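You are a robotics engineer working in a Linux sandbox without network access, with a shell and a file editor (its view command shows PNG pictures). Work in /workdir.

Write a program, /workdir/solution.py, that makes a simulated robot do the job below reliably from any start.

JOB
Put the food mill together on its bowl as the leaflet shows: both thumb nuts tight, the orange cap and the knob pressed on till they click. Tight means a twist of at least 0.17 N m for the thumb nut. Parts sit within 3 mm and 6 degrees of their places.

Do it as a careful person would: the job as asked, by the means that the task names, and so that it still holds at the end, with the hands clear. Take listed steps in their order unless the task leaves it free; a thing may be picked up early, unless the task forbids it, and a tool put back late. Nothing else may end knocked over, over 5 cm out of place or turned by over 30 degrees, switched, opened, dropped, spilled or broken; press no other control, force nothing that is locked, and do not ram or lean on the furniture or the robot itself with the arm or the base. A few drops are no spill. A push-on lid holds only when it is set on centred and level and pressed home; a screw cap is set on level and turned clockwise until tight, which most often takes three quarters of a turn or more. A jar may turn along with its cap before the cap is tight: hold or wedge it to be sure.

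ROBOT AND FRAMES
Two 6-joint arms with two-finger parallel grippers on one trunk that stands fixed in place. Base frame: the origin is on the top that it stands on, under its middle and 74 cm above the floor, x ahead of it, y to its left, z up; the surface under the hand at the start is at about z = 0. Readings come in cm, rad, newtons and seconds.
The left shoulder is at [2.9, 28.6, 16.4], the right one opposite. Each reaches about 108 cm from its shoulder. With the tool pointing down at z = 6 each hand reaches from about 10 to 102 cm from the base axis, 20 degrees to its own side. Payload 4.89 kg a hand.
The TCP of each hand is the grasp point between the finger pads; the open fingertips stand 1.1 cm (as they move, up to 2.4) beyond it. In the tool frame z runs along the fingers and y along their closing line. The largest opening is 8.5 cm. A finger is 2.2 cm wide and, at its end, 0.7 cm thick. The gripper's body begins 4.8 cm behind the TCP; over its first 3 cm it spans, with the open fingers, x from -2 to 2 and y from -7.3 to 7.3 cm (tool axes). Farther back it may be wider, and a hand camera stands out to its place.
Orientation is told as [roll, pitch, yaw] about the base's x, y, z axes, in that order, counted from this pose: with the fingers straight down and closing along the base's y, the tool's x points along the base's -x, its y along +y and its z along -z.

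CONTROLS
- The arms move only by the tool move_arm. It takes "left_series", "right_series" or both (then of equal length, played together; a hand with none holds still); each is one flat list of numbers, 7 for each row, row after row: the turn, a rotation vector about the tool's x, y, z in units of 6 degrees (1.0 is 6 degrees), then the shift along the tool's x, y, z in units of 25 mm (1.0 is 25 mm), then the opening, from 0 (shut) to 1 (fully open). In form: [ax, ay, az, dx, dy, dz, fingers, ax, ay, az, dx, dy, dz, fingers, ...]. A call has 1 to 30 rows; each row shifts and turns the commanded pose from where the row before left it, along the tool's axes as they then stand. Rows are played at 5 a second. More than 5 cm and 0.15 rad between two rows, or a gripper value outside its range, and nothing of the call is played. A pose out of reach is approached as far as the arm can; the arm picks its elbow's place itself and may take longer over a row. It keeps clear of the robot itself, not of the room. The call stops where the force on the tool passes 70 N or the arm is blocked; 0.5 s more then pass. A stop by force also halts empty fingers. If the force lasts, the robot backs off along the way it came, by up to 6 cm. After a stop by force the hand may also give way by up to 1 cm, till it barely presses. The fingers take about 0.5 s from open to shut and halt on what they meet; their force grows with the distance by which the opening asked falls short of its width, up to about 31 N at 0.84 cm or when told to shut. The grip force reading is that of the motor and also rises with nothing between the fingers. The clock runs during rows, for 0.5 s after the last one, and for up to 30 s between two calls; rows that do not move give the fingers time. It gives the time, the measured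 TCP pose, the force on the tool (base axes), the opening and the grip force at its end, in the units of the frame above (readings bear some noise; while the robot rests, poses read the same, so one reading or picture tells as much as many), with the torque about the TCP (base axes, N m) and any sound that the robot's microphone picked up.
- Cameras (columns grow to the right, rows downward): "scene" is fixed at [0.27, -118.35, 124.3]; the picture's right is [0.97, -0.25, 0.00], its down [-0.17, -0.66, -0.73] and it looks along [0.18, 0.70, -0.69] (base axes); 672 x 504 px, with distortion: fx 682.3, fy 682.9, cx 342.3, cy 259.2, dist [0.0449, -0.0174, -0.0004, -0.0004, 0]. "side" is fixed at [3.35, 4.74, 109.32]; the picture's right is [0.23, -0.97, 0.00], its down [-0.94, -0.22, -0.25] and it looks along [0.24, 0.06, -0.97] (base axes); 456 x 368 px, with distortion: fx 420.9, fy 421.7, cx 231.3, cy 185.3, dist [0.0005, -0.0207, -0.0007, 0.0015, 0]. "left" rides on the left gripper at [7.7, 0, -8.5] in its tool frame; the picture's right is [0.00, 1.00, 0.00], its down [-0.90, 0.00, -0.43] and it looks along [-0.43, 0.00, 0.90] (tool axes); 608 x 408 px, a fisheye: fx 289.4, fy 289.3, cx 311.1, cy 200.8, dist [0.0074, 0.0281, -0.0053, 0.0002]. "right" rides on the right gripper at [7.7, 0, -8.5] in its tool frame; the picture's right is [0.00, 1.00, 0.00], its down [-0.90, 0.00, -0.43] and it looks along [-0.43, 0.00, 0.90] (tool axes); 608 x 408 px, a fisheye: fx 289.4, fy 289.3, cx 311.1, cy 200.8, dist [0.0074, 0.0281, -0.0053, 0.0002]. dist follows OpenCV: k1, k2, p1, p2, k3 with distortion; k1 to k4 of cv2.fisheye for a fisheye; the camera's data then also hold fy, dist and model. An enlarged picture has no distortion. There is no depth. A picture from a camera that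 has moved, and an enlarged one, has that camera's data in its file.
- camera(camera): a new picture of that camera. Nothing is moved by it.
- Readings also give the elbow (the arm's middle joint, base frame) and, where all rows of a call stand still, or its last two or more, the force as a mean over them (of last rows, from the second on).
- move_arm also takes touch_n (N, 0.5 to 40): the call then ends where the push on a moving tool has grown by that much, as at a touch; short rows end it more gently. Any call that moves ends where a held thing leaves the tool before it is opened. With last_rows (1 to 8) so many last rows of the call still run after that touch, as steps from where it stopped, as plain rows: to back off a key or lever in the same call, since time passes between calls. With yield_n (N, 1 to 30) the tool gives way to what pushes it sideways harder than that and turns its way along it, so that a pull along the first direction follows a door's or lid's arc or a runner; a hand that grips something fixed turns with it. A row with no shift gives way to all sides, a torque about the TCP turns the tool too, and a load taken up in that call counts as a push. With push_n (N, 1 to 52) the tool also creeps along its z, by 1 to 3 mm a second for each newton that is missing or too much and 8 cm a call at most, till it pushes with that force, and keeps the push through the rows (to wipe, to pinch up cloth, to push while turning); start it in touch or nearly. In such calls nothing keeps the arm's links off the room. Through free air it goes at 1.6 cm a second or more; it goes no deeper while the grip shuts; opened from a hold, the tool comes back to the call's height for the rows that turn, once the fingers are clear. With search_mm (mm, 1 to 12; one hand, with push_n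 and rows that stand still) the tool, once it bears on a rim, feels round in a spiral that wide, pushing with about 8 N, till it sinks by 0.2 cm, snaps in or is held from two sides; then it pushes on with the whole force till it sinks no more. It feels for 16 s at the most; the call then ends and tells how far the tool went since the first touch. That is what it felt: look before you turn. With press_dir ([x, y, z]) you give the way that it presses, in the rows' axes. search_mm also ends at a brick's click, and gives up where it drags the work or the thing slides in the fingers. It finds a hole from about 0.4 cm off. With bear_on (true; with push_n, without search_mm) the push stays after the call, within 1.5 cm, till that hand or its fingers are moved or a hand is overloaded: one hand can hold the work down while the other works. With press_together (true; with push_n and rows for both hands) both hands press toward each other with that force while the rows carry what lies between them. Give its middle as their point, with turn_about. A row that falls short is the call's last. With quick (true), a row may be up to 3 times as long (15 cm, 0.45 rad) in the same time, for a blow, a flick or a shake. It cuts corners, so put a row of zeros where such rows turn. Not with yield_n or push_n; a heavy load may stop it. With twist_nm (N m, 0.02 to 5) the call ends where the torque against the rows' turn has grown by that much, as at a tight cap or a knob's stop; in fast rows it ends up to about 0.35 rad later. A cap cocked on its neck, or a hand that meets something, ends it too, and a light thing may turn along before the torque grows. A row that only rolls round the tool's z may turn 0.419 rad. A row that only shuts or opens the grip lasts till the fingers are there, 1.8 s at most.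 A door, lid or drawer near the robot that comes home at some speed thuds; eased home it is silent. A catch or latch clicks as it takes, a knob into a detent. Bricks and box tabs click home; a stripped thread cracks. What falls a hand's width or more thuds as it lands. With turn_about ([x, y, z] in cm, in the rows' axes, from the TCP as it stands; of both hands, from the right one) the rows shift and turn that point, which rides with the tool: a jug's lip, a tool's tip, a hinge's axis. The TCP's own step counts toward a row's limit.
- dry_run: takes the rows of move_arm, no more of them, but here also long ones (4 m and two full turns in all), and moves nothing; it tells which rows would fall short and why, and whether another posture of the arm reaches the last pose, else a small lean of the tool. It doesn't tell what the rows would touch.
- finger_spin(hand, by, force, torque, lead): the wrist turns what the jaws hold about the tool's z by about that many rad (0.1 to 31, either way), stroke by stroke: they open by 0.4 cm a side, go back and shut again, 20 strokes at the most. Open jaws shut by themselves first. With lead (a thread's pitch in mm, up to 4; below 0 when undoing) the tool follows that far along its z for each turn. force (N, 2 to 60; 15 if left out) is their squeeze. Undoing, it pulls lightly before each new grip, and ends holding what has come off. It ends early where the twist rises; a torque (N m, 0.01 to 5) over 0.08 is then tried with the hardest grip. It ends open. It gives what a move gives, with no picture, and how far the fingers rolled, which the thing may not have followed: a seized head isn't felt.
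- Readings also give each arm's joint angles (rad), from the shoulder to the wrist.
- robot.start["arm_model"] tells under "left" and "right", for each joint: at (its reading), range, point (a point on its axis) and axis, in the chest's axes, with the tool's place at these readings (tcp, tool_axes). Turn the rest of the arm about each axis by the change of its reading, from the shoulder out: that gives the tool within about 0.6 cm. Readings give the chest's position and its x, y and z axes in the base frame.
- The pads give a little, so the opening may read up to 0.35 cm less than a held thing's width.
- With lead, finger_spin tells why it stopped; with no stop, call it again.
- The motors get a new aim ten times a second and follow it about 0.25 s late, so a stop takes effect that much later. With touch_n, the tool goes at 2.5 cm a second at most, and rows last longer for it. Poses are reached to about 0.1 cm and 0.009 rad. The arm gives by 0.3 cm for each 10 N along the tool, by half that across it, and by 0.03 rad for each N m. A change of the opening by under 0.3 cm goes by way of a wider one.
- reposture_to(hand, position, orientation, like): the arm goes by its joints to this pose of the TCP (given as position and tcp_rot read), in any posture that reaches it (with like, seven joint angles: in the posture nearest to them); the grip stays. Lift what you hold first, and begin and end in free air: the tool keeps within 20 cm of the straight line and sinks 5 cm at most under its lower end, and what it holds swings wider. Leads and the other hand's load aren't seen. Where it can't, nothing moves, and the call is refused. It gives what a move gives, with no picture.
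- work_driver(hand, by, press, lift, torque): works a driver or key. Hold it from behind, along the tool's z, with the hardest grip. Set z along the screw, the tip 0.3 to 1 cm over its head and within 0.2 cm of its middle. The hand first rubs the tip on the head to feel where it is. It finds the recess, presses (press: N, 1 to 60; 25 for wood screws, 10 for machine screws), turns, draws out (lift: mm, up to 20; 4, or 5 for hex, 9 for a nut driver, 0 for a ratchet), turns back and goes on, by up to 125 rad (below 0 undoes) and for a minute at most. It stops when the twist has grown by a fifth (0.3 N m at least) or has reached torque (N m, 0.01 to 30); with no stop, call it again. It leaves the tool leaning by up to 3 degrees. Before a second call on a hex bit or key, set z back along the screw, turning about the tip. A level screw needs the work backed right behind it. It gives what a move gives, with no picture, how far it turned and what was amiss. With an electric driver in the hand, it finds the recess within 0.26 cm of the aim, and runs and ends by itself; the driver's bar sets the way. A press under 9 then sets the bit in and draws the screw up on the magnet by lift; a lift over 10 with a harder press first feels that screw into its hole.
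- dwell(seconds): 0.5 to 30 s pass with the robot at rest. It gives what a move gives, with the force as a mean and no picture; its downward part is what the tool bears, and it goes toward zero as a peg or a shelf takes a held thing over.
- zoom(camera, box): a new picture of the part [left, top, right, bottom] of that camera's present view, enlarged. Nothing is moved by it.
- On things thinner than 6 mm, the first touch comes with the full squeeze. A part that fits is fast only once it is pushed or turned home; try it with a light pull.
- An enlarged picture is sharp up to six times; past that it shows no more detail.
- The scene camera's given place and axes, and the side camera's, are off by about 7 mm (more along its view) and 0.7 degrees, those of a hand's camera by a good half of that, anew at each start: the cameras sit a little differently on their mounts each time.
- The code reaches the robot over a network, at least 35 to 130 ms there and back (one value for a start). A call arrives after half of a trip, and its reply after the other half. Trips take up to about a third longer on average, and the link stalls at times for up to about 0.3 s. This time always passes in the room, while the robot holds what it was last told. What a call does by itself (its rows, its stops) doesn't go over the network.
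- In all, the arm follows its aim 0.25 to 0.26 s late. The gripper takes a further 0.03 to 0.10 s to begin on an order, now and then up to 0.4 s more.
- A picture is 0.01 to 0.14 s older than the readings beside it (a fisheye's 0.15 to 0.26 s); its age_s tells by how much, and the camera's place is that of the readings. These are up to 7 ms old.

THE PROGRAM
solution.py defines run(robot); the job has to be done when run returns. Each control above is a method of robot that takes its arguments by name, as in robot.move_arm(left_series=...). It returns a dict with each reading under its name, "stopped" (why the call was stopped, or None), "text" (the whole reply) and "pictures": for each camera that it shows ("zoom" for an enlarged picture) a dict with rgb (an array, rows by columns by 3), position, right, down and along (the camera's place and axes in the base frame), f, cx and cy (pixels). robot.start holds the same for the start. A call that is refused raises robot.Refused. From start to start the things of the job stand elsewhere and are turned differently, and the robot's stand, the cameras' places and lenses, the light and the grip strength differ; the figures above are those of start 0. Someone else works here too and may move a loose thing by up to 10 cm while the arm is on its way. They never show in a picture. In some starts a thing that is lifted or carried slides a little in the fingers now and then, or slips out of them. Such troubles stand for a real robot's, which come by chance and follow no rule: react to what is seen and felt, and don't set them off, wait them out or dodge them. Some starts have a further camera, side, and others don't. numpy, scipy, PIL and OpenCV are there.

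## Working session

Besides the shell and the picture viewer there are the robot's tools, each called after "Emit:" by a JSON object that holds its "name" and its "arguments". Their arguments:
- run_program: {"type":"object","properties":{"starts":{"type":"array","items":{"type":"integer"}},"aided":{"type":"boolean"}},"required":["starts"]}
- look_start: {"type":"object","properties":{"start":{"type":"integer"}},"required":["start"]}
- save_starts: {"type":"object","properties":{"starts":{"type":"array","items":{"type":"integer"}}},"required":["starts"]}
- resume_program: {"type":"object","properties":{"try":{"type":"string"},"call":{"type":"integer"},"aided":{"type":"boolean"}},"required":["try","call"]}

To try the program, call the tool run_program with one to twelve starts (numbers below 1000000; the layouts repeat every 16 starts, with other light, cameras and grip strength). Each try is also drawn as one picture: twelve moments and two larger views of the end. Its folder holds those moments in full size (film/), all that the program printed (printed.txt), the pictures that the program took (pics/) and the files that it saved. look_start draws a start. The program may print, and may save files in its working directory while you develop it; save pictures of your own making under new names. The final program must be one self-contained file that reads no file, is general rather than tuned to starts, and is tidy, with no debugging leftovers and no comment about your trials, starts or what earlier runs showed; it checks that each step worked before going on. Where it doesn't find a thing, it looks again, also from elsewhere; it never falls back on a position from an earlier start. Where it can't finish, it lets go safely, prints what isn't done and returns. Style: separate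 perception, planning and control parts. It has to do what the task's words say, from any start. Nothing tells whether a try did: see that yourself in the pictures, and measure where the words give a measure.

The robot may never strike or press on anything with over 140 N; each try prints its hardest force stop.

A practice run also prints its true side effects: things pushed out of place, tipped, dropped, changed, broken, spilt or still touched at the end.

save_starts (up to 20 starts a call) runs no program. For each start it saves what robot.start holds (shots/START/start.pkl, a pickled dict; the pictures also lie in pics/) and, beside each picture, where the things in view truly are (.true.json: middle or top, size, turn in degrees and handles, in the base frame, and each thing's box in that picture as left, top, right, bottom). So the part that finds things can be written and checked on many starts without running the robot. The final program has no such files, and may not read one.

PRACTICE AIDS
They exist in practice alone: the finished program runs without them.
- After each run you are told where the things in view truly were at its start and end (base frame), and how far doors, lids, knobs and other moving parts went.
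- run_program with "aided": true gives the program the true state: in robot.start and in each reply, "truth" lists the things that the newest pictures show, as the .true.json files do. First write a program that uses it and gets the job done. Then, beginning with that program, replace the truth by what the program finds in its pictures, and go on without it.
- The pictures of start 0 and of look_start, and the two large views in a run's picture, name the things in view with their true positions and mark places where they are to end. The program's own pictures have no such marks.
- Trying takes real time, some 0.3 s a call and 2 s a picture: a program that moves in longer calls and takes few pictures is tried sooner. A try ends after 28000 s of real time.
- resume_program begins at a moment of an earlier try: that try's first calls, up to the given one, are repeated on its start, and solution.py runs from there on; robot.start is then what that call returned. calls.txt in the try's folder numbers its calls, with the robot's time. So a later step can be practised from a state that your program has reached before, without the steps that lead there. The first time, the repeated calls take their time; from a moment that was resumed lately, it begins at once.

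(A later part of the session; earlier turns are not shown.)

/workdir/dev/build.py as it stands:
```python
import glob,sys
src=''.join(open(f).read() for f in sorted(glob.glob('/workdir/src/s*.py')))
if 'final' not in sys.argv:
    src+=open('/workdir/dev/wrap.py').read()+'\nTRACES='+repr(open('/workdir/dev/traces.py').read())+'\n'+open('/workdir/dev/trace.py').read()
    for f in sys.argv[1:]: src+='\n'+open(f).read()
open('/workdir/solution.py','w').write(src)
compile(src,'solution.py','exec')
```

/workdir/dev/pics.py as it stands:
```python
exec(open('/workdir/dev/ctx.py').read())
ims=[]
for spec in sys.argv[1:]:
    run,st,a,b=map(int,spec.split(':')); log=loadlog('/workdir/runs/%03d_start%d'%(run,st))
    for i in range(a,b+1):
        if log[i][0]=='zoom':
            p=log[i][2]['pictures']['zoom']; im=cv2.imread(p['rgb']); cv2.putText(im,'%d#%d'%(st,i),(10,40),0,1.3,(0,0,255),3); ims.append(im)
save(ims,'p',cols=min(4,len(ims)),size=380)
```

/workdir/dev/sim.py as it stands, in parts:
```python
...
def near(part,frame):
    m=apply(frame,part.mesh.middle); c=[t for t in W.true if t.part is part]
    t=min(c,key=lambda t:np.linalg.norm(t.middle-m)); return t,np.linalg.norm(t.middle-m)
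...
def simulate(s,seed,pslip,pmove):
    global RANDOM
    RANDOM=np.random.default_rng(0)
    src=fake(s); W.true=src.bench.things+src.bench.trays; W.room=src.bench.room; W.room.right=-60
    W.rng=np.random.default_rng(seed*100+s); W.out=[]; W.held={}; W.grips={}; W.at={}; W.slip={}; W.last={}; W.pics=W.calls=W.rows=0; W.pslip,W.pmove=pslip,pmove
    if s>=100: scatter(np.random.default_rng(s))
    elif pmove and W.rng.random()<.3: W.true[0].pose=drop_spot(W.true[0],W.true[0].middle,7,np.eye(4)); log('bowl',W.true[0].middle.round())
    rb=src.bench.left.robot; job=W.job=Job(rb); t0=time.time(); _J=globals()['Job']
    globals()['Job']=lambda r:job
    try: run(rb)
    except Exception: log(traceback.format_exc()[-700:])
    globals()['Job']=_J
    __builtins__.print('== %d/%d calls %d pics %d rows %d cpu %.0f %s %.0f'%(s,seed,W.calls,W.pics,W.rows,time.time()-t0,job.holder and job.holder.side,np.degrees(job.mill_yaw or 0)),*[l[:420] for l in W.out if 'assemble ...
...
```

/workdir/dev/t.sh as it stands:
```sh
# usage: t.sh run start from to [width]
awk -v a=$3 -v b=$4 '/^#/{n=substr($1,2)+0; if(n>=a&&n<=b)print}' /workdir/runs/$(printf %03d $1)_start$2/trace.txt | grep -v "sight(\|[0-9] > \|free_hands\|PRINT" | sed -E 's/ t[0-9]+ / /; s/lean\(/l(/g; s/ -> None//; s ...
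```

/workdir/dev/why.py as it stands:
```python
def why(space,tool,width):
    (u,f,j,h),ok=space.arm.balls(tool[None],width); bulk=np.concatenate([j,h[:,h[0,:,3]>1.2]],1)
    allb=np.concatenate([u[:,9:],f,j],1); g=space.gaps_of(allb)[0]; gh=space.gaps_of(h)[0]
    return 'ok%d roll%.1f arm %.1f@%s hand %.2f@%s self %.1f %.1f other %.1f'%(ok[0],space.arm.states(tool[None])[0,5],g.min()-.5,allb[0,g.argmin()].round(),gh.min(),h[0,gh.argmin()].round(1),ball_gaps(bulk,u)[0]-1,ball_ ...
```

```bash
cd /workdir; grep -A14 "line 268" /tmp/a.txt | cut -c1-200; NL=40 OMP_NUM_THREADS=1 timeout 300 python3 dev/sim.py 3 0.5 0 36 | tail -15 | cut -c1-300; sed -i 's/log(traceback.format_exc()\[-700:\])/log(traceback.format_exc()[-400:])/' dev/sim.py
```

```text
   "/workdir/src/s5_job.py", line 268, in pick
    tool = self.reach(hand, thing, 
== 37/3 calls 957 pics 293 rows 3612 cpu 54 left 160
  slip paddle 5
  P: paddle: the paddle slipped out of the fingers
  slip paddle 2
  P: paddle: the paddle slipped out of the fingers
  HIT -0.4 ['park', 'go', 'follow'] right ok1 roll-0.3 arm 2.5@[  3. -29.  31.   5.] hand -0.35@[ 20.4 -14.9   5.3   0.6] self 8.1 12.6 other 32.9
  slip paddle 0
  P: paddle: the paddle slipped out of the fingers
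  slip paddle 4
  P: paddle: the paddle slipped out of the fingers
  slip paddle 4
  P: paddle: the paddle slipped out of the fingers
  slip thumb nut 0
  slip thumb nut 0
  P: thumb nut: the thumb nut slipped out of the fingers
  slip thumb nut 1
  P: thumb nut: the thumb nut slipped out of the fingers
  slip crank 2
  P: crank: the crank slipped out of the fingers
   "/workdir/src/s5_job.py", line 268, in pick
    tool = self.reach(hand, thing, grip, views)
  File "/workdir/dev/sim.py", line 114, in reach
    return _reach(s,h,th,g,v)
  File "/workdir/src/s5_job.py", line 257, in reach
    frame, shares = fit_pose(part, thing.pose, views, part.spread, others=bench.standing(thing))
                    ~~~~~~~~^^^^^^^^^^^^^^^^^^^^^^^^^^^^^^^^^^^^^^^^^^^^^^^^^^^^^^^^^^^^^^^^^^^^
  
  
```

```bash
cd /workdir; sed -i 's/c=\[t for t in W.true if t.part is part\]/c=[t for t in W.true if t.part.name==part.name]/' dev/sim.py; NL=40 OMP_NUM_THREADS=1 timeout 300 python3 dev/sim.py 3 0.5 0 36 | tail -8 | cut -c1-300; python3 dev/build.py dev/drop.py
```

```text
  P: orange cap: it cannot be gripped
  P: orange cap: it cannot be gripped
  slow route 6
  P: orange cap: it cannot be gripped
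  P: Stopped: gave up on the orange cap.
  HIT -0.0 ['park', 'go', 'follow'] left ok1 roll-2.2 arm -0.0@[ 7.  8. 39.  5.] hand 2.17@[19.7  1.8 13.4  0.4] self 21.1 7.2 other 10.2
  P: Not done: orange cap, knob.
  
```

Emit:
{"name": "run_program", "arguments": {"starts": [33,34,37,39,42,44], "aided": true}}

```text
start 33: the program ran to its end; ended at 2247 s after 1123 calls; force stops 0; side effects: none; picture: runs/033_start33/film.png
truly, at the start (base frame, cm): puree bowl middle [22.8, 7.1, 3.5], turned -18.0 degrees; mill hopper middle [37.1, 39.5, 4.6], turned -95.0 degrees; sieve disc middle [32.4, 25.9, 1.7], turned -95.0 degrees; mill paddle middle [46.1, -32.5, 5.1], turned 11.0 degrees; spacer sleeve middle [40.4, -24.1, 2.2], turned -68.0 degrees; bridge bar middle [35.0, -23.0, 1.6], turned -90.0 degrees; mill crank middle [42.7, 4.0, 1.2], turned 179.0 degrees; thumb nut middle [20.5, -24.5, 0.8], turned 101.0 degrees; thumb nut middle [22.8, -10.4, 0.8], turned 26.0 degrees; shaft cap middle [47.3, -9.4, 0.8], turned -148.0 degrees; crank knob middle [19.5, -32.5, 1.7], turned -109.0 degrees; crank tray middle [38.0, -23.0, 1.2], turned -90.0 degrees; food mill leaflet middle [61.9, 1.5, 13.3], turned -92.0 degrees; hopper tray middle [37.1, 34.3, 0.6], turned -95.0 degrees
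truly, at the end (base frame, cm): puree bowl middle [22.9, 7.1, 3.5], turned -18.0 degrees; mill hopper middle [24.1, 10.2, 9.4], turned 160.0 degrees; sieve disc middle [23.0, 6.9, 6.9], turned -146.0 degrees; mill paddle middle [24.1, 6.5, 10.6], turned 157.0 degrees; spacer sleeve middle [23.0, 7.0, 10.4], turned -17.0 degrees; bridge bar middle [23.0, 7.0, 12.5], turned 160.0 degrees; mill crank middle [20.8, 7.8, 14.1], turned 157.0 degrees; thumb nut middle [30.1, 4.3, 13.6], turned -110.0 degrees; thumb nut middle [15.7, 9.7, 13.6], turned -65.0 degrees; shaft cap middle [23.0, 6.9, 15.2], turned 89.0 degrees; crank knob middle [18.7, 8.7, 15.7], turned 55.0 degrees; hopper tray middle [37.1, 34.4, 0.6], turned -95.0 degrees; crank tray middle [38.0, -23.0, 1.2], turned -90.0 degrees; folded yellow baby t-shirt middle [27.0, -70.5, 3.0], turned -89.0 degrees; folded yellow baby t-shirt middle [27.8, -70.2, 1.0], turned -91.0 degrees
The mill is assembled.
calls 1124 pics 317 cpu 521 wall 2537 MB 351

start 34: the program ran to its end; ended at 2472 s after 1313 calls; force stops 0; side effects: none; picture: runs/033_start34/film.png
truly, at the start (base frame, cm): puree bowl middle [30.5, 14.9, 3.5], turned -179.0 degrees; mill hopper middle [43.3, 51.5, 4.6], turned 159.0 degrees; sieve disc middle [35.6, 32.4, 1.7], turned -89.0 degrees; mill paddle middle [44.5, 1.1, 4.9], turned 95.0 degrees; spacer sleeve middle [41.5, -9.0, 2.2], turned -119.0 degrees; bridge bar middle [35.0, -13.0, 1.6], turned -90.0 degrees; mill crank middle [15.5, -0.5, 1.2], turned 171.0 degrees; thumb nut middle [45.9, 14.6, 0.8], turned 2.0 degrees; thumb nut middle [23.4, -3.5, 0.8], turned 180.0 degrees; shaft cap middle [25.5, -20.8, 0.8], turned 180.0 degrees; crank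 knob middle [50.3, -19.1, 1.7], turned -99.0 degrees; crank tray middle [38.0, -13.0, 1.2], turned -90.0 degrees; food mill leaflet middle [62.2, 7.8, 13.3], turned -90.0 degrees; hopper tray middle [39.5, 41.3, 0.6], turned -89.0 degrees
truly, at the end (base frame, cm): puree bowl middle [30.4, 15.2, 3.5], turned -176.0 degrees; mill hopper middle [29.4, 12.1, 9.4], turned -17.0 degrees; sieve disc middle [30.5, 15.3, 6.9], turned -136.0 degrees; mill paddle middle [29.8, 16.3, 10.6], turned -54.0 degrees; spacer sleeve middle [30.5, 15.3, 10.4], turned -145.0 degrees; bridge bar middle [30.5, 15.3, 12.5], turned -17.0 degrees; mill crank middle [46.6, 15.8, 0.9], turned -124.0 degrees; thumb nut middle [23.0, 17.6, 13.6], turned 10.0 degrees; thumb nut middle [37.8, 13.1, 13.6], turned 154.0 degrees; shaft cap middle [25.5, -20.8, 0.8], turned 180.0 degrees; crank knob middle [50.3, -19.1, 1.7], turned -99.0 degrees; hopper tray middle [39.5, 41.3, 0.6], turned -89.0 degrees; folded yellow baby t-shirt middle [27.0, -60.5, 3.0], turned -89.0 degrees; folded yellow baby t-shirt middle [27.8, -60.2, 1.0], turned -91.0 degrees; crank tray middle [38.0, -13.0, 1.2], turned -90.0 degrees; yellow baby t-shirt middle [6.2, -62.8, 3.1]
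Not done: crank, orange cap, knob.
calls 1314 pics 270 cpu 421 wall 3041 MB 351

start 37: the program ran to its end; ended at 2222 s after 1161 calls; force stops 0; side effects: none; picture: runs/033_start37/film.png
truly, at the start (base frame, cm): puree bowl middle [22.4, 6.4, 3.5], turned 47.0 degrees; mill hopper middle [37.8, 41.7, 4.6], turned -90.0 degrees; sieve disc middle [34.4, 27.7, 1.7], turned -90.0 degrees; mill paddle middle [42.1, -32.1, 4.7], turned -166.0 degrees; spacer sleeve middle [43.7, -9.1, 2.2], turned 15.0 degrees; bridge bar middle [35.0, -18.0, 1.6], turned -90.0 degrees; mill crank middle [42.5, 13.5, 1.2], turned 157.0 degrees; thumb nut middle [21.0, -10.1, 0.8], turned 154.0 degrees; thumb nut middle [40.8, -14.1, 1.2], turned -28.0 degrees; shaft cap middle [22.7, -27.8, 0.8], turned -17.0 degrees; crank knob middle [30.7, -35.2, 1.7], turned -82.0 degrees; crank tray middle [38.0, -18.0, 1.2], turned -90.0 degrees; hopper tray middle [38.3, 36.5, 0.6], turned -90.0 degrees; food mill leaflet middle [62.7, 7.0, 13.3], turned -91.0 degrees
truly, at the end (base frame, cm): puree bowl middle [22.5, 6.4, 3.5], turned 46.0 degrees; mill hopper middle [23.6, 9.5, 9.4], turned 161.0 degrees; sieve disc middle [22.6, 6.3, 6.9], turned -138.0 degrees; mill paddle middle [23.6, 5.9, 10.6], turned 159.0 degrees; spacer sleeve middle [22.5, 6.3, 10.4], turned 12.0 degrees; bridge bar middle [22.5, 6.4, 12.5], turned 161.0 degrees; mill crank middle [20.3, 7.1, 14.1], turned 159.0 degrees; thumb nut middle [29.7, 3.8, 13.6], turned -128.0 degrees; thumb nut middle [15.2, 8.9, 13.6], turned -56.0 degrees; shaft cap middle [22.5, 6.3, 15.2], turned 102.0 degrees; crank knob middle [18.1, 8.0, 15.6], turned 50.0 degrees; hopper tray middle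 [38.3, 36.5, 0.6], turned -90.0 degrees; crank tray middle [38.0, -18.0, 1.2], turned -90.0 degrees; folded yellow baby t-shirt middle [27.0, -65.5, 3.0], turned -89.0 degrees; folded yellow baby t-shirt middle [27.8, -65.2, 1.0], turned -91.0 degrees
The mill is assembled.
calls 1162 pics 347 cpu 316 wall 2312 MB 351

start 39: the program ran to its end; ended at 1533 s after 823 calls; force stops 0; side effects: none; picture: runs/033_start39/film.png
truly, at the start (base frame, cm): puree bowl middle [27.0, 4.3, 3.5], turned -131.0 degrees; mill hopper middle [35.6, 42.7, 4.6], turned 154.0 degrees; sieve disc middle [33.8, 23.0, 1.7], turned -85.0 degrees; mill paddle middle [42.5, -16.3, 5.1], turned -90.0 degrees; spacer sleeve middle [51.9, -24.7, 1.8], turned 16.0 degrees; bridge bar middle [35.0, -23.0, 1.6], turned -90.0 degrees; mill crank middle [29.4, -40.4, 1.2], turned -32.0 degrees; thumb nut middle [19.7, -19.6, 0.8], turned 85.0 degrees; thumb nut middle [21.8, -9.4, 0.8], turned -140.0 degrees; shaft cap middle [23.5, -20.2, 0.8], turned -3.0 degrees; crank knob middle [40.1, -4.2, 1.7], turned 157.0 degrees; crank tray middle [38.0, -23.0, 1.2], turned -90.0 degrees; food mill leaflet middle [62.5, 2.1, 13.3], turned -91.0 degrees
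truly, at the end (base frame, cm): puree bowl middle [27.2, 4.3, 3.5], turned -130.0 degrees; mill hopper middle [27.4, 7.6, 9.4], turned -180.0 degrees; sieve disc middle [27.5, 4.2, 6.9], turned -136.0 degrees; mill paddle middle [28.7, 4.2, 10.6], turned 180.0 degrees; spacer sleeve middle [27.5, 4.3, 10.4], turned 62.0 degrees; bridge bar middle [27.4, 4.2, 12.5], turned -180.0 degrees; mill crank middle [25.1, 4.2, 14.1], turned 180.0 degrees; thumb nut middle [19.7, 4.2, 13.6], turned 86.0 degrees; thumb nut middle [35.1, 4.3, 13.6], turned -171.0 degrees; shaft cap middle [27.4, 4.2, 15.1], turned -179.0 degrees; crank knob middle [22.7, 4.3, 15.7], turned 158.0 degrees; hopper tray middle [37.0, 32.1, 0.6], turned -85.0 degrees; crank tray middle [38.0, -23.0, 1.2], turned -90.0 degrees; folded yellow baby t-shirt middle [27.0, -70.5, 3.0], turned -89.0 degrees; folded yellow baby t-shirt middle [27.8, -70.2, 1.0], turned -91.0 degrees
The mill is assembled.
calls 824 pics 246 cpu 187 wall 1720 MB 351

start 42: the program ran to its end; ended at 1903 s after 1004 calls; force stops 0; side effects: none; picture: runs/033_start42/film.png
truly, at the start (base frame, cm): puree bowl middle [23.7, 8.4, 3.5], turned -129.0 degrees; mill hopper middle [38.3, 40.1, 4.6], turned -88.0 degrees; sieve disc middle [35.2, 26.0, 1.7], turned -88.0 degrees; mill paddle middle [45.7, 1.8, 4.7], turned -173.0 degrees; spacer sleeve middle [48.4, 12.2, 1.8], turned -37.0 degrees; bridge bar middle [35.0, -18.0, 1.6], turned -90.0 degrees; mill crank middle [19.0, -24.0, 1.2], turned -118.0 degrees; thumb nut middle [25.8, -14.8, 0.8], turned -19.0 degrees; thumb nut middle [24.5, -3.1, 0.8], turned -9.0 degrees; shaft cap middle [45.4, -8.4, 1.2], turned -38.0 degrees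; crank knob middle [20.5, -30.5, 1.7], turned 175.0 degrees; crank tray middle [38.0, -18.0, 1.2], turned -90.0 degrees; food mill leaflet middle [62.9, 15.2, 13.3], turned -90.0 degrees; hopper tray middle [38.9, 35.0, 0.6], turned -88.0 degrees
truly, at the end (base frame, cm): puree bowl middle [23.7, 8.3, 3.5], turned -129.0 degrees; mill hopper middle [24.7, 11.5, 9.4], turned 160.0 degrees; sieve disc middle [23.6, 8.2, 6.9], turned -122.0 degrees; mill paddle middle [24.7, 7.8, 10.6], turned 160.0 degrees; spacer sleeve middle [23.5, 8.2, 10.4], turned -98.0 degrees; bridge bar middle [23.5, 8.3, 12.5], turned 160.0 degrees; mill crank middle [21.3, 9.1, 14.1], turned 160.0 degrees; thumb nut middle [30.8, 5.6, 13.6], turned -171.0 degrees; thumb nut middle [16.3, 10.8, 13.6], turned 57.0 degrees; shaft cap middle [23.5, 8.3, 15.1], turned -110.0 degrees; crank knob middle [19.1, 9.9, 15.7], turned 170.0 degrees; hopper tray middle [38.9, 35.0, 0.6], turned -88.0 degrees; crank tray middle [38.0, -18.0, 1.2], turned -90.0 degrees; folded yellow baby t-shirt middle [27.0, -65.5, 3.0], turned -89.0 degrees; folded yellow baby t-shirt middle [27.8, -65.2, 1.0], turned -91.0 degrees
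The mill is assembled.
calls 1005 pics 281 cpu 285 wall 2096 MB 351

start 44: the program ran to its end; ended at 1185 s after 657 calls; force stops 0; side effects: none; picture: runs/033_start44/film.png
truly, at the start (base frame, cm): puree bowl middle [37.6, 16.6, 3.5], turned -93.0 degrees; mill hopper middle [34.0, 49.1, 4.6], turned -91.0 degrees; sieve disc middle [34.2, 32.6, 1.7], turned -91.0 degrees; mill paddle middle [21.8, 13.1, 4.7], turned 81.0 degrees; spacer sleeve middle [38.9, -8.6, 2.2], turned 148.0 degrees; bridge bar middle [34.6, -13.9, 1.6], turned -89.0 degrees; mill crank middle [17.5, -20.7, 1.2], turned 19.0 degrees; thumb nut middle [25.9, 20.6, 0.8], turned 1.0 degrees; thumb nut middle [34.0, 6.9, 0.8], turned -90.0 degrees; shaft cap middle [35.6, -35.7, 0.8], turned 70.0 degrees; crank knob middle [46.0, 1.3, 1.7], turned 145.0 degrees; food mill leaflet middle [61.8, 11.5, 13.3], turned -87.0 degrees; hopper tray middle [38.3, 41.3, 0.6], turned -91.0 degrees; crank tray middle [37.6, -13.8, 1.2], turned -89.0 degrees
truly, at the end (base frame, cm): puree bowl middle [37.6, 16.6, 3.5], turned -93.0 degrees; mill hopper middle [35.3, 14.2, 9.4], turned -46.0 degrees; sieve disc middle [37.9, 16.6, 6.9], turned -173.0 degrees; mill paddle middle [37.1, 17.4, 10.6], turned -46.0 degrees; spacer sleeve middle [37.9, 16.6, 10.4], turned 145.0 degrees; bridge bar middle [37.8, 16.5, 12.5], turned -45.0 degrees; mill crank middle [17.5, -20.7, 1.2], turned 19.0 degrees; thumb nut middle [25.9, 20.6, 0.8], turned 1.0 degrees; thumb nut middle [34.8, 10.3, 0.8], turned 71.0 degrees; shaft cap middle [35.6, -35.7, 0.8], turned 70.0 degrees; crank knob middle [46.0, 1.3, 1.7], turned 145.0 degrees; hopper tray middle [38.3, 41.3, 0.6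], turned -91.0 degrees; folded yellow baby t-shirt middle [27.0, -60.5, 3.0], turned -89.0 degrees; folded yellow baby t-shirt middle [27.8, -60.2, 1.0], turned -91.0 degrees; crank tray middle [37.6, -13.8, 1.2], turned -89.0 degrees; yellow baby t-shirt middle [6.2, -62.8, 3.1]
Not done: thumb nut, thumb nut, crank, orange cap, knob.
calls 658 pics 210 cpu 347 wall 1246 MB 351
```

```bash
cd /workdir; for s in 33 34 37 39 42 44; do echo "=== $s"; grep -E "DROP|PRINT|locate\(.*(lean\([^)]*[0-9]{2}|tilt (9|18|8|7|1[0-9][0-9]))|set_down.*->" runs/033_start$s/trace.txt | grep -v "slipped" | sed -E 's/ t[0-9]+ / /; s/locate\((\w)\w+,[a-z ]+\) -> \./loc \1/; s/lean/l/g; s/ -> None//' | cut -c1-135; done
```

```text
=== 33
#79 DROP hopper [42.15 36.58 8.82] l(1.9 2.9) yaw -95.9
#276 DROP bridge bar [33.84 -24.59 9.72] l(2.3 1.8) yaw 90.4
#377 DROP thumb nut [23.60 -12.08 7.50] l(39.8 9.2) yaw -8.2
#416 loc r thumb nut [17.21 -14.09 1.62] l(-0.9 -0.1) yaw -174.3 err[-0.01 0.01 0.02] dyaw -7.3 tilt 180.0 sc0.73
#430 set_down(right,.,.) 
#437 loc l thumb nut [17.80 -7.93 1.63] l(0.6 -0.1) yaw 154.1 err[0.01 -0.04 0.03] dyaw -7.9 tilt 180.0 sc0.69
#451 set_down(left,.,.) 
#457 loc l thumb nut [18.07 -8.08 1.60] l(-0.4 -0.1) yaw 122.8 err[-0.03 0.02 -0.00] dyaw -8.2 tilt 180.0 sc0.61
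#471 set_down(left,.,.) 
#479 loc r thumb nut [38.31 -4.10 1.24] l(-28.8 -49.5) yaw -16.8 err[0.00 0.01 0.02] dyaw 13.2 tilt 90.0 sc0.73
#495 set_down(right,.,.) 
#495 PRINT thumb nut: it cannot be gripped
#593 DROP thumb nut [17.52 -24.05 8.26] l(42.6 11.9) yaw -25.0
#633 loc r thumb nut [23.93 -29.85 1.24] l(43.1 37.7) yaw 135.0 err[0.03 -0.02 0.04] dyaw 5.0 tilt 90.0 sc0.68
#648 set_down(right,.,.) 
#654 loc r thumb nut [20.44 -10.41 1.23] l(57.3 0.1) yaw -88.5 err[0.04 -0.01 0.03] dyaw 1.5 tilt 90.0 sc0.81
#668 set_down(right,.,.) 
#723 loc r crank [45.23 3.93 0.08] l(-7.4 1.0) yaw 179.3 err[0.07 -0.01 -0.01] dyaw 0.3 tilt 7.0 sc0.80
#735 DROP crank [43.51 4.15 11.68] l(-24.2 -24.6) yaw 179.0
#777 loc l crank [45.62 11.10 1.35] l(53.8 19.1) yaw 109.7 err[0.08 -0.06 0.51] dyaw 0.7 tilt 90.0 sc0.54
#781 PRINT crank: the crank is no longer where it was
#820 loc l crank [45.50 11.15 1.17] l(54.0 19.0) yaw 109.4 err[-0.02 -0.01 0.05] dyaw 0.4 tilt 90.0 sc0.68
#834 set_down(left,.,.) 
#840 loc l crank [37.89 11.79 1.15] l(19.9 -53.7) yaw 20.3 err[-0.07 -0.05 -0.00] dyaw 0.3 tilt 90.0 sc0.66
#855 set_down(left,.,.) 
#862 loc r crank [38.07 11.85 0.12] l(-6.4 -3.8) yaw -148.0 err[0.08 0.04 0.03] dyaw 0.0 tilt 7.0 sc0.87
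#926 DROP orange cap [45.51 -10.03 9.37] l(-14.1 -28.2) yaw 0.4
#965 loc r orange cap [40.99 -1.00 0.80] l(-23.9 52.0) yaw 77.3 err[0.05 0.03 -0.07] dyaw 0.0 tilt 88.0 sc0.67
#980 set_down(right,.,.) 
#1034 DROP knob [17.74 -35.64 9.15] l(28.7 20.5) yaw 6.3
#1073 loc r knob [18.51 -35.19 1.08] l(45.8 34.2) yaw 20.0 err[0.03 -0.00 -0.01] dyaw 0.0 tilt 88.0 sc0.69
#1123 PRINT The mill is assembled.
#1123 PRINT calls 1124 pics 317 cpu 521 wall 2537 MB 351
=== 34
#140 loc l paddle [43.90 1.81 0.13] l(6.3 5.3) yaw 94.2 err[0.00 -0.01 -0.05] dyaw -0.8 tilt 8.0 sc0.80
#278 DROP thumb nut [44.24 12.80 6.20] l(-7.4 -34.4) yaw 0.2
#317 loc l thumb nut [42.09 16.60 1.57] l(0.2 -0.1) yaw -177.2 err[-0.01 0.00 -0.03] dyaw -7.2 tilt 180.0 sc0.70
#419 loc l thumb nut [45.87 11.08 1.62] l(0.4 0.7) yaw -179.2 err[-0.02 -0.01 0.02] dyaw -7.2 tilt 180.0 sc0.67
#431 DROP thumb nut [45.30 14.05 7.10] l(3.4 -25.2) yaw -161.4
#520 loc l crank [18.03 -0.84 0.10] l(-7.1 0.7) yaw 171.3 err[0.10 0.02 0.03] dyaw 0.3 tilt 7.0 sc0.76
#531 DROP crank [20.49 -1.95 11.90] l(-32.5 29.7) yaw -180.0
#572 loc l crank [24.19 -7.26 0.16] l(-10.7 -3.3) yaw 17.5 err[-0.32 -0.07 0.90] dyaw 0.5 tilt 161.0 sc0.56
#657 PRINT crank: it does not go down to its seat
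#665 set_down(left,.) 
#702 loc l crank [48.19 18.07 0.11] l(2.8 7.4) yaw -121.2 err[0.28 0.30 0.93] dyaw 0.8 tilt 165.0 sc0.54
#786 PRINT crank: it does not go down to its seat
#794 set_down(left,.) 
#831 loc l crank [47.91 17.89 0.11] l(3.7 -7.3) yaw 117.2 err[0.16 -0.27 0.95] dyaw 0.2 tilt 165.0 sc0.58
#914 PRINT crank: it does not go down to its seat
#922 set_down(left,.) 
#960 loc l crank [47.89 18.14 0.13] l(5.8 -7.8) yaw 118.9 err[0.24 -0.27 1.02] dyaw -0.1 tilt 165.0 sc0.57
#1044 PRINT crank: it does not go down to its seat
#1052 set_down(left,.) 
#1089 loc l crank [47.97 18.09 0.14] l(-2.8 -7.7) yaw 74.1 err[-0.07 -0.31 0.97] dyaw 0.1 tilt 165.0 sc0.55
#1172 PRINT crank: it does not go down to its seat
#1181 set_down(left,.) 
#1220 loc l crank [47.95 18.02 0.19] l(7.5 -0.7) yaw -179.7 err[0.35 0.09 1.00] dyaw 0.3 tilt 165.0 sc0.55
#1304 PRINT crank: it does not go down to its seat
#1304 PRINT Stopped: gave up on the crank.
#1312 set_down(left,.) 
#1313 PRINT Not done: crank, orange cap, knob.
#1313 PRINT calls 1314 pics 270 cpu 421 wall 3041 MB 351
=== 37
#79 DROP hopper [38.85 37.84 7.52] l(4.3 11.4) yaw -91.3
#247 DROP sleeve [47.00 -11.64 9.62] l(-23.1 24.7) yaw 2.6
#287 loc r sleeve [46.78 -10.36 1.25] l(-10.8 56.2) yaw 95.5 err[0.05 0.06 0.01] dyaw 0.0 tilt 90.0 sc0.47
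#301 set_down(right,.,.) 
#359 DROP bridge bar [34.26 -18.77 7.19] l(1.5 12.5) yaw 90.4
#465 DROP thumb nut [21.58 -8.96 8.92] l(38.0 9.5) yaw 2.1
#547 PRINT thumb nut: the thumb nut is no longer where it was
#673 loc r thumb nut [25.22 -1.50 1.17] l(-18.4 -54.3) yaw 160.0 err[-0.03 0.05 -0.04] dyaw 0.0 tilt 90.0 sc0.57
#688 set_down(right,.,.) 
#742 loc r crank [44.87 12.61 0.10] l(-7.7 1.5) yaw 157.5 err[0.07 0.02 0.00] dyaw 0.5 tilt 7.0 sc0.78
#753 DROP crank [46.04 11.99 8.75] l(-18.0 23.9) yaw 157.3
#792 loc r crank [44.65 4.50 0.13] l(-4.5 -5.2) yaw -134.8 err[0.13 0.05 0.07] dyaw 1.2 tilt 7.0 sc0.83
#832 PRINT crank: the crank does not sit in its place
#929 DROP orange cap [22.20 -28.33 9.55] l(-10.0 31.6) yaw 8.4
#973 PRINT orange cap: the orange cap is no longer where it was
#1067 DROP knob [31.52 -38.81 10.59] l(-8.0 38.7) yaw 6.2
#1107 loc r knob [15.76 -52.33 1.14] l(48.4 30.4) yaw 8.1 err[0.06 0.04 0.04] dyaw 0.0 tilt 89.0 sc0.61
#1161 PRINT The mill is assembled.
#1161 PRINT calls 1162 pics 347 cpu 316 wall 2312 MB 351
=== 39
#79 DROP hopper [35.31 42.26 8.52] l(7.2 -0.4) yaw 156.7
#162 DROP sieve disc [36.19 22.51 11.01] l(-7.0 0.4) yaw -0.0
#207 PRINT sieve disc: the sieve disc is no longer where it was
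#501 loc r crank [27.27 -39.05 0.09] l(6.5 -3.3) yaw -31.9 err[-0.03 0.06 0.01] dyaw 0.1 tilt 7.0 sc0.78
#512 DROP crank [29.80 -35.97 8.40] l(9.4 -41.1) yaw -42.7
#552 loc r crank [28.98 -32.66 0.51] l(7.7 -0.6) yaw -17.0 err[-0.04 0.06 0.02] dyaw 0.0 tilt 7.0 sc0.80
#566 set_down(right,.,.) 
#572 loc r crank [19.86 -12.00 0.12] l(6.6 -3.5) yaw -29.9 err[0.00 0.07 0.03] dyaw 0.1 tilt 7.0 sc0.81
#631 DROP orange cap [25.30 -22.24 7.83] l(30.7 35.6) yaw -7.9
#671 loc r orange cap [25.06 -23.40 0.93] l(-17.6 -54.5) yaw 76.2 err[0.02 0.04 -0.01] dyaw -0.0 tilt 90.0 sc0.72
#675 PRINT orange cap: the orange cap is no longer where it was
#713 loc r orange cap [25.01 -23.42 0.93] l(-13.2 -55.8) yaw 15.9 err[0.02 0.00 0.03] dyaw 0.0 tilt 90.0 sc0.77
#727 set_down(right,.,.) 
#733 loc r orange cap [20.00 -9.64 0.88] l(57.3 0.1) yaw -86.0 err[0.00 0.06 -0.01] dyaw 0.0 tilt 90.0 sc0.82
#823 PRINT The mill is assembled.
#823 PRINT calls 824 pics 246 cpu 187 wall 1720 MB 351
=== 42
#79 DROP hopper [42.11 40.11 8.31] l(-4.6 -3.3) yaw -86.2
#234 DROP sleeve [48.28 13.62 6.51] l(-15.0 -18.8) yaw 5.9
#275 loc l sleeve [44.87 18.53 0.96] l(-57.2 -3.3) yaw 78.9 err[0.02 0.03 0.04] dyaw -0.0 tilt 90.0 sc0.71
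#324 loc l sleeve [45.20 14.04 0.87] l(-30.1 -48.8) yaw 156.5 err[-0.01 0.05 -0.03] dyaw -0.0 tilt 90.0 sc0.72
#338 set_down(left,.,.) 
#346 loc r sleeve [40.17 11.97 0.01] l(0.0 0.0) yaw -119.6 err[-0.03 -0.03 -0.04] dyaw 0.0 tilt 180.0 sc0.78
#461 DROP thumb nut [25.95 -14.14 9.64] l(-33.2 3.9) yaw -14.4
#515 set_down(right,.,.) 
#573 loc r thumb nut [29.85 -13.55 2.00] l(1.8 -0.7) yaw 170.8 err[-0.03 0.04 0.00] dyaw -7.2 tilt 180.0 sc0.63
#584 DROP thumb nut [29.52 -11.24 10.67] l(-1.8 23.2) yaw 146.3
#626 loc l thumb nut [29.00 -9.10 1.64] l(-4.5 57.1) yaw -162.3 err[0.04 -0.00 0.03] dyaw 13.7 tilt 90.0 sc0.68
#641 set_down(left,.,.) 
#648 loc r thumb nut [19.84 -8.16 1.21] l(28.1 -49.9) yaw -149.7 err[0.03 0.04 0.01] dyaw 0.3 tilt 90.0 sc0.75
#662 set_down(right,.,.) 
#668 loc r thumb nut [19.48 -8.54 1.21] l(30.1 -48.8) yaw -148.7 err[-0.00 -0.02 0.01] dyaw -0.7 tilt 90.0 sc0.59
#683 set_down(right,.,.) 
#739 loc r crank [20.11 -21.79 0.09] l(-2.0 -7.1) yaw -117.3 err[0.01 0.00 0.01] dyaw 0.7 tilt 7.0 sc0.77
#750 DROP crank [19.03 -20.53 8.27] l(-20.5 5.4) yaw -111.9
#789 loc r crank [20.48 -20.33 0.07] l(4.5 -6.2) yaw -54.7 err[0.00 0.06 -0.02] dyaw 0.3 tilt 7.0 sc0.82
#852 DROP orange cap [42.73 -10.17 6.68] l(21.4 -35.3) yaw 16.2
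#892 loc r orange cap [42.77 -9.73 1.28] l(57.3 0.2) yaw 101.1 err[0.07 -0.03 -0.04] dyaw -0.0 tilt 90.0 sc0.67
#906 set_down(right,.,.) 
#912 loc r orange cap [41.78 3.60 0.92] l(-0.2 -57.3) yaw 8.0 err[-0.03 0.00 0.06] dyaw -0.0 tilt 88.0 sc0.66
#1004 PRINT The mill is assembled.
#1004 PRINT calls 1005 pics 281 cpu 285 wall 2096 MB 351
=== 44
#195 DROP paddle [20.26 14.29 7.45] l(1.0 -0.2) yaw 80.4
#234 loc l paddle [18.68 14.76 0.30] l(4.6 -15.7) yaw 87.2 err[0.00 -0.03 -0.03] dyaw 0.2 tilt 17.0 sc0.80
#321 DROP bridge bar [35.76 -11.93 8.08] l(1.3 -6.4) yaw 90.8
#423 DROP thumb nut [35.12 6.29 8.25] l(-6.9 -27.6) yaw -7.3
#463 loc l thumb nut [34.78 10.33 1.62] l(0.0 0.6) yaw -176.8 err[-0.02 0.04 0.02] dyaw -7.8 tilt 180.0 sc0.75
#463 PRINT thumb nut: it cannot be gripped
#502 loc l thumb nut [34.77 10.33 1.60] l(-0.0 0.7) yaw -176.8 err[-0.03 0.04 0.00] dyaw -7.8 tilt 180.0 sc0.74
#502 PRINT thumb nut: it cannot be gripped
#540 loc l thumb nut [34.76 10.36 1.60] l(-0.2 0.7) yaw -176.6 err[-0.05 0.07 -0.00] dyaw -7.6 tilt 180.0 sc0.71
#540 PRINT thumb nut: it cannot be gripped
#578 loc l thumb nut [34.74 10.41 1.57] l(-0.1 0.8) yaw -176.3 err[-0.07 0.12 -0.03] dyaw -7.3 tilt 180.0 sc0.70
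#578 PRINT thumb nut: it cannot be gripped
#616 loc l thumb nut [34.74 10.43 1.57] l(-0.0 1.0) yaw -176.9 err[-0.06 0.15 -0.03] dyaw -7.9 tilt 180.0 sc0.71
#616 PRINT thumb nut: it cannot be gripped
#655 loc l thumb nut [34.75 10.37 1.58] l(-0.0 0.8) yaw -176.6 err[-0.05 0.08 -0.02] dyaw -7.6 tilt 180.0 sc0.74
#655 PRINT thumb nut: it cannot be gripped
#655 PRINT Stopped: gave up on the thumb nut.
#657 PRINT Not done: thumb nut, thumb nut, crank, orange cap, knob.
#657 PRINT calls 658 pics 210 cpu 347 wall 1246 MB 351
```

```bash
cd /workdir; bash dev/t.sh 33 37 795 900 190 | grep -v "refit\|follow_trays"; echo; bash dev/t.sh 33 42 270 340 190| grep -v "refit\|follow_trays"; echo;  bash dev/t.sh 33 42 620 700 190| grep -v "refit\|follow_trays\|pick"; python3 dev/pics.py 33:34:566:582 33:44:458:463 33:33:960:970 33:39:666:675 33:33:1068:1073
```

```text
#802 watch_load(right) -> True w2.24 held [44.63 4.46 3.09] l(-4.4 -4.9) yaw -134.5 err[0.11 0.01 0.04] dyaw0.5 tilt7.0
#802 pick w2.24 held [44.63 4.46 3.09] l(-4.4 -4.9) yaw -134.5 err[0.11 0.01 0.04] dyaw0.5 tilt7.0
#806 glance(left,(0 -6 6)) -> True hopper [22.48 6.35 5.20] l(0.0 0.0) yaw 160.8 err[0.02 0.01 -0.04] dyaw-0.2 tilt0.0 sc0.70
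#809 hold_handle() w2.20 F[0.2 0.8 0.4] hopper [22.48 6.35 5.20] l(0.0 0.0) yaw 160.8 err[0.02 0.01 -0.04] dyaw-0.2 tilt0.0 sc0.70
#812 watch_load(right) -> True w2.24 held [22.64 6.20 18.87] l(0.1 0.1) yaw 161.3 err[0.07 -0.06 -0.00] dyaw0.3 tilt0.0
#814 glance(right,(0 0 6)) -> True hopper [22.50 6.34 5.20] l(0.0 0.0) yaw 160.8 err[0.04 0.01 -0.04] dyaw-0.2 tilt0.0 sc0.70
#815 line_up [22.53 6.34 12.89] l(0.0 0.0) yaw 161.3 w2.24 held [22.65 6.20 18.87] l(0.1 0.1) yaw 161.3 err[0.08 -0.06 -0.00] dyaw0.3 tilt0.0
#819 fd(3.40) -> True z15.44 F[ 1.1 -0.2  1.1] [22.41 6.30 12.79] l(0.1 0.1) yaw 161.3 
#819 insert w2.24 held [22.41 6.30 12.79] l(0.1 0.1) yaw 161.3 err[0.04 -0.06 0.02] dyaw0.3 tilt0.0
#832 inspect(right,crank) -> . crank [22.68 6.50 12.89] l(-4.4 -5.9) yaw 162.1 err[0.08 0.06 0.11] dyaw0.1 tilt3.0 sc0.56 | hopper [22.52 6.36 5.20] l(0.0 0.0) yaw 161.1 err[0.04 0.03 -0.04]
#832 ! check(right,crank) the crank does not sit in its place
#832 ! put_on(crank) the crank does not sit in its place
#857 take_stock(.) room 74.5 72.5 -46.1
#864 inspect(right) -> . hopper [22.54 6.34 5.20] l(0.0 0.0) yaw 161.2 err[0.05 0.02 -0.04] dyaw0.2 tilt0.0 sc0.72
#872 inspect(right,crank) -> . crank [22.63 6.34 12.85] l(-3.3 -1.9) yaw 161.7 err[0.07 0.02 0.06] dyaw-0.3 tilt3.0 sc0.55 | hopper [22.53 6.31 5.20] l(0.0 0.0) yaw 161.3 err[0.04 -0.01 -0.0
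#872 locate(right,crank) -> . crank [22.63 6.34 12.85] l(-3.3 -1.9) yaw 161.7 err[0.07 0.02 0.06] dyaw-0.3 tilt3.0 sc0.55
#882 watch_load(right) -> True w2.23 held [22.61 6.26 16.25] l(0.2 -0.2) yaw 162.4 err[0.02 -0.05 -0.01] dyaw0.4 tilt2.0
#882 pick w2.23 held [22.61 6.26 16.25] l(0.2 -0.2) yaw 162.4 err[0.02 -0.05 -0.01] dyaw0.4 tilt2.0
#886 glance(left,(0 -6 6)) -> True hopper [22.51 6.30 5.20] l(0.0 0.0) yaw 160.8 err[0.05 -0.04 -0.04] dyaw-0.2 tilt0.0 sc0.69
#889 hold_handle() w2.20 F[0.7 0.3 0.1] hopper [22.51 6.30 5.20] l(0.0 0.0) yaw 160.4 err[0.07 -0.04 -0.04] dyaw-0.6 tilt0.0 sc0.69
#892 watch_load(right) -> True w2.23 held [22.63 6.23 18.64] l(-0.3 0.1) yaw 161.5 err[0.04 -0.04 0.06] dyaw0.5 tilt3.0
#894 glance(right,(0 0 6)) -> True hopper [22.51 6.32 5.20] l(0.0 0.0) yaw 160.4 err[0.07 -0.02 -0.04] dyaw-0.6 tilt0.0 sc0.69
#895 line_up [22.54 6.31 12.89] l(0.0 0.0) yaw 161.4 w2.23 held [22.63 6.23 18.64] l(-0.3 0.1) yaw 161.5 err[0.04 -0.04 0.06] dyaw0.5 tilt3.0
#899 fd(3.40) -> True z15.30 F[ 0.3 -0.1  0.4] [22.46 6.31 12.73] l(-0.3 0.1) yaw 161.5 
#899 insert w2.23 held [22.46 6.31 12.73] l(-0.3 0.1) yaw 161.5 err[0.07 -0.06 0.05] dyaw0.5 tilt3.0

#275 locate(left,sleeve) -> . sleeve [44.87 18.53 0.96] l(-57.2 -3.3) yaw 78.9 err[0.02 0.03 0.04] dyaw-0.0 tilt90.0 sc0.71
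#285 watch_load(left) -> True w1.71 held [44.84 18.53 3.76] l(-57.2 -3.4) yaw 93.4 err[-0.00 0.02 -0.04] dyaw-0.0 tilt90.0
#285 pick w1.71 held [44.84 18.53 3.76] l(-57.2 -3.4) yaw 93.4 err[-0.00 0.02 -0.04] dyaw-0.0 tilt90.0
#286 STOPPED move_arm stopped in row 8 (left hand): the held thing left the tool; the commanded pose is now the measured one
#286 ! set_down(left,.,.) the sleeve slipped out of the fingers
#286 ! put_on(sleeve) the sleeve slipped out of the fingers
#311 take_stock(.) room 74.0 72.5 -46.0
#317 inspect(right) -> . hopper [23.68 8.26 5.20] l(0.0 0.0) yaw 159.6 err[0.09 0.10 -0.04] dyaw-0.4 tilt0.0 sc0.70
#324 locate(left,sleeve) -> . sleeve [45.20 14.04 0.87] l(-30.1 -48.8) yaw 156.5 err[-0.01 0.05 -0.03] dyaw-0.0 tilt90.0 sc0.72
#334 watch_load(left) -> True w1.82 held [45.15 14.04 3.87] l(-30.2 -48.7) yaw 159.1 err[-0.07 -0.05 -0.02] dyaw-0.0 tilt91.0
#334 pick w1.82 held [45.15 14.04 3.87] l(-30.2 -48.7) yaw 159.1 err[-0.07 -0.05 -0.02] dyaw-0.0 tilt91.0
#336 fd(3.30) -> True z3.53 F[-0.1  0.7  0.3] [40.17 11.96 0.06] l(-0.4 -0.0) yaw -119.6 
#338 set_down(left,.,.) 

#626 locate(left,thumb nut) -> . thumb nut [29.00 -9.10 1.64] l(-4.5 57.1) yaw -162.3 err[0.04 -0.00 0.03] dyaw13.7 tilt90.0 sc0.68
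#637 watch_load(left) -> True w2.30 held [29.00 -9.07 4.64] l(-4.5 57.1) yaw -169.5 err[0.03 0.02 0.03] dyaw6.5 tilt90.0
#639 fd(3.30) -> True z3.08 F[ 0.3 -0.2  0.4] [20.15 -8.05 1.18] l(28.6 -49.7) yaw -149.5 
#641 set_down(left,.,.) 
#648 locate(right,thumb nut) -> . thumb nut [19.84 -8.16 1.21] l(28.1 -49.9) yaw -149.7 err[0.03 0.04 0.01] dyaw0.3 tilt90.0 sc0.75
#658 watch_load(right) -> True w2.41 held [19.82 -8.10 3.91] l(27.2 -50.2) yaw -160.6 err[-0.10 0.10 -0.45] dyaw-10.6 tilt90.0
#660 fd(3.30) -> False z3.17 F[ 0.6 -0.1  0.2] [19.98 -7.99 0.84] l(28.8 -49.5) yaw -150.5 
#662 set_down(right,.,.) 
#668 locate(right,thumb nut) -> . thumb nut [19.48 -8.54 1.21] l(30.1 -48.8) yaw -148.7 err[-0.00 -0.02 0.01] dyaw-0.7 tilt90.0 sc0.59
#678 watch_load(right) -> True w2.42 held [19.51 -8.52 4.19] l(29.8 -48.9) yaw -150.0 err[0.03 -0.01 -0.11] dyaw-2.0 tilt90.0
#681 fd(3.30) -> True z2.67 F[0.  0.7 0.7] [17.93 -8.03 -0.02] l(0.1 -0.1) yaw 120.1 
#683 set_down(right,.,.) 
#689 locate(right,thumb nut) -> . thumb nut [18.02 -8.09 -0.04] l(0.0 0.0) yaw 12.8 err[0.02 0.01 -0.04] dyaw7.8 tilt0.0 sc0.79
#699 watch_load(right) -> True w2.39 held [18.01 -8.04 2.96] l(0.0 0.0) yaw 12.4 err[0.01 0.06 -0.04] dyaw7.4 tilt1.0
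```

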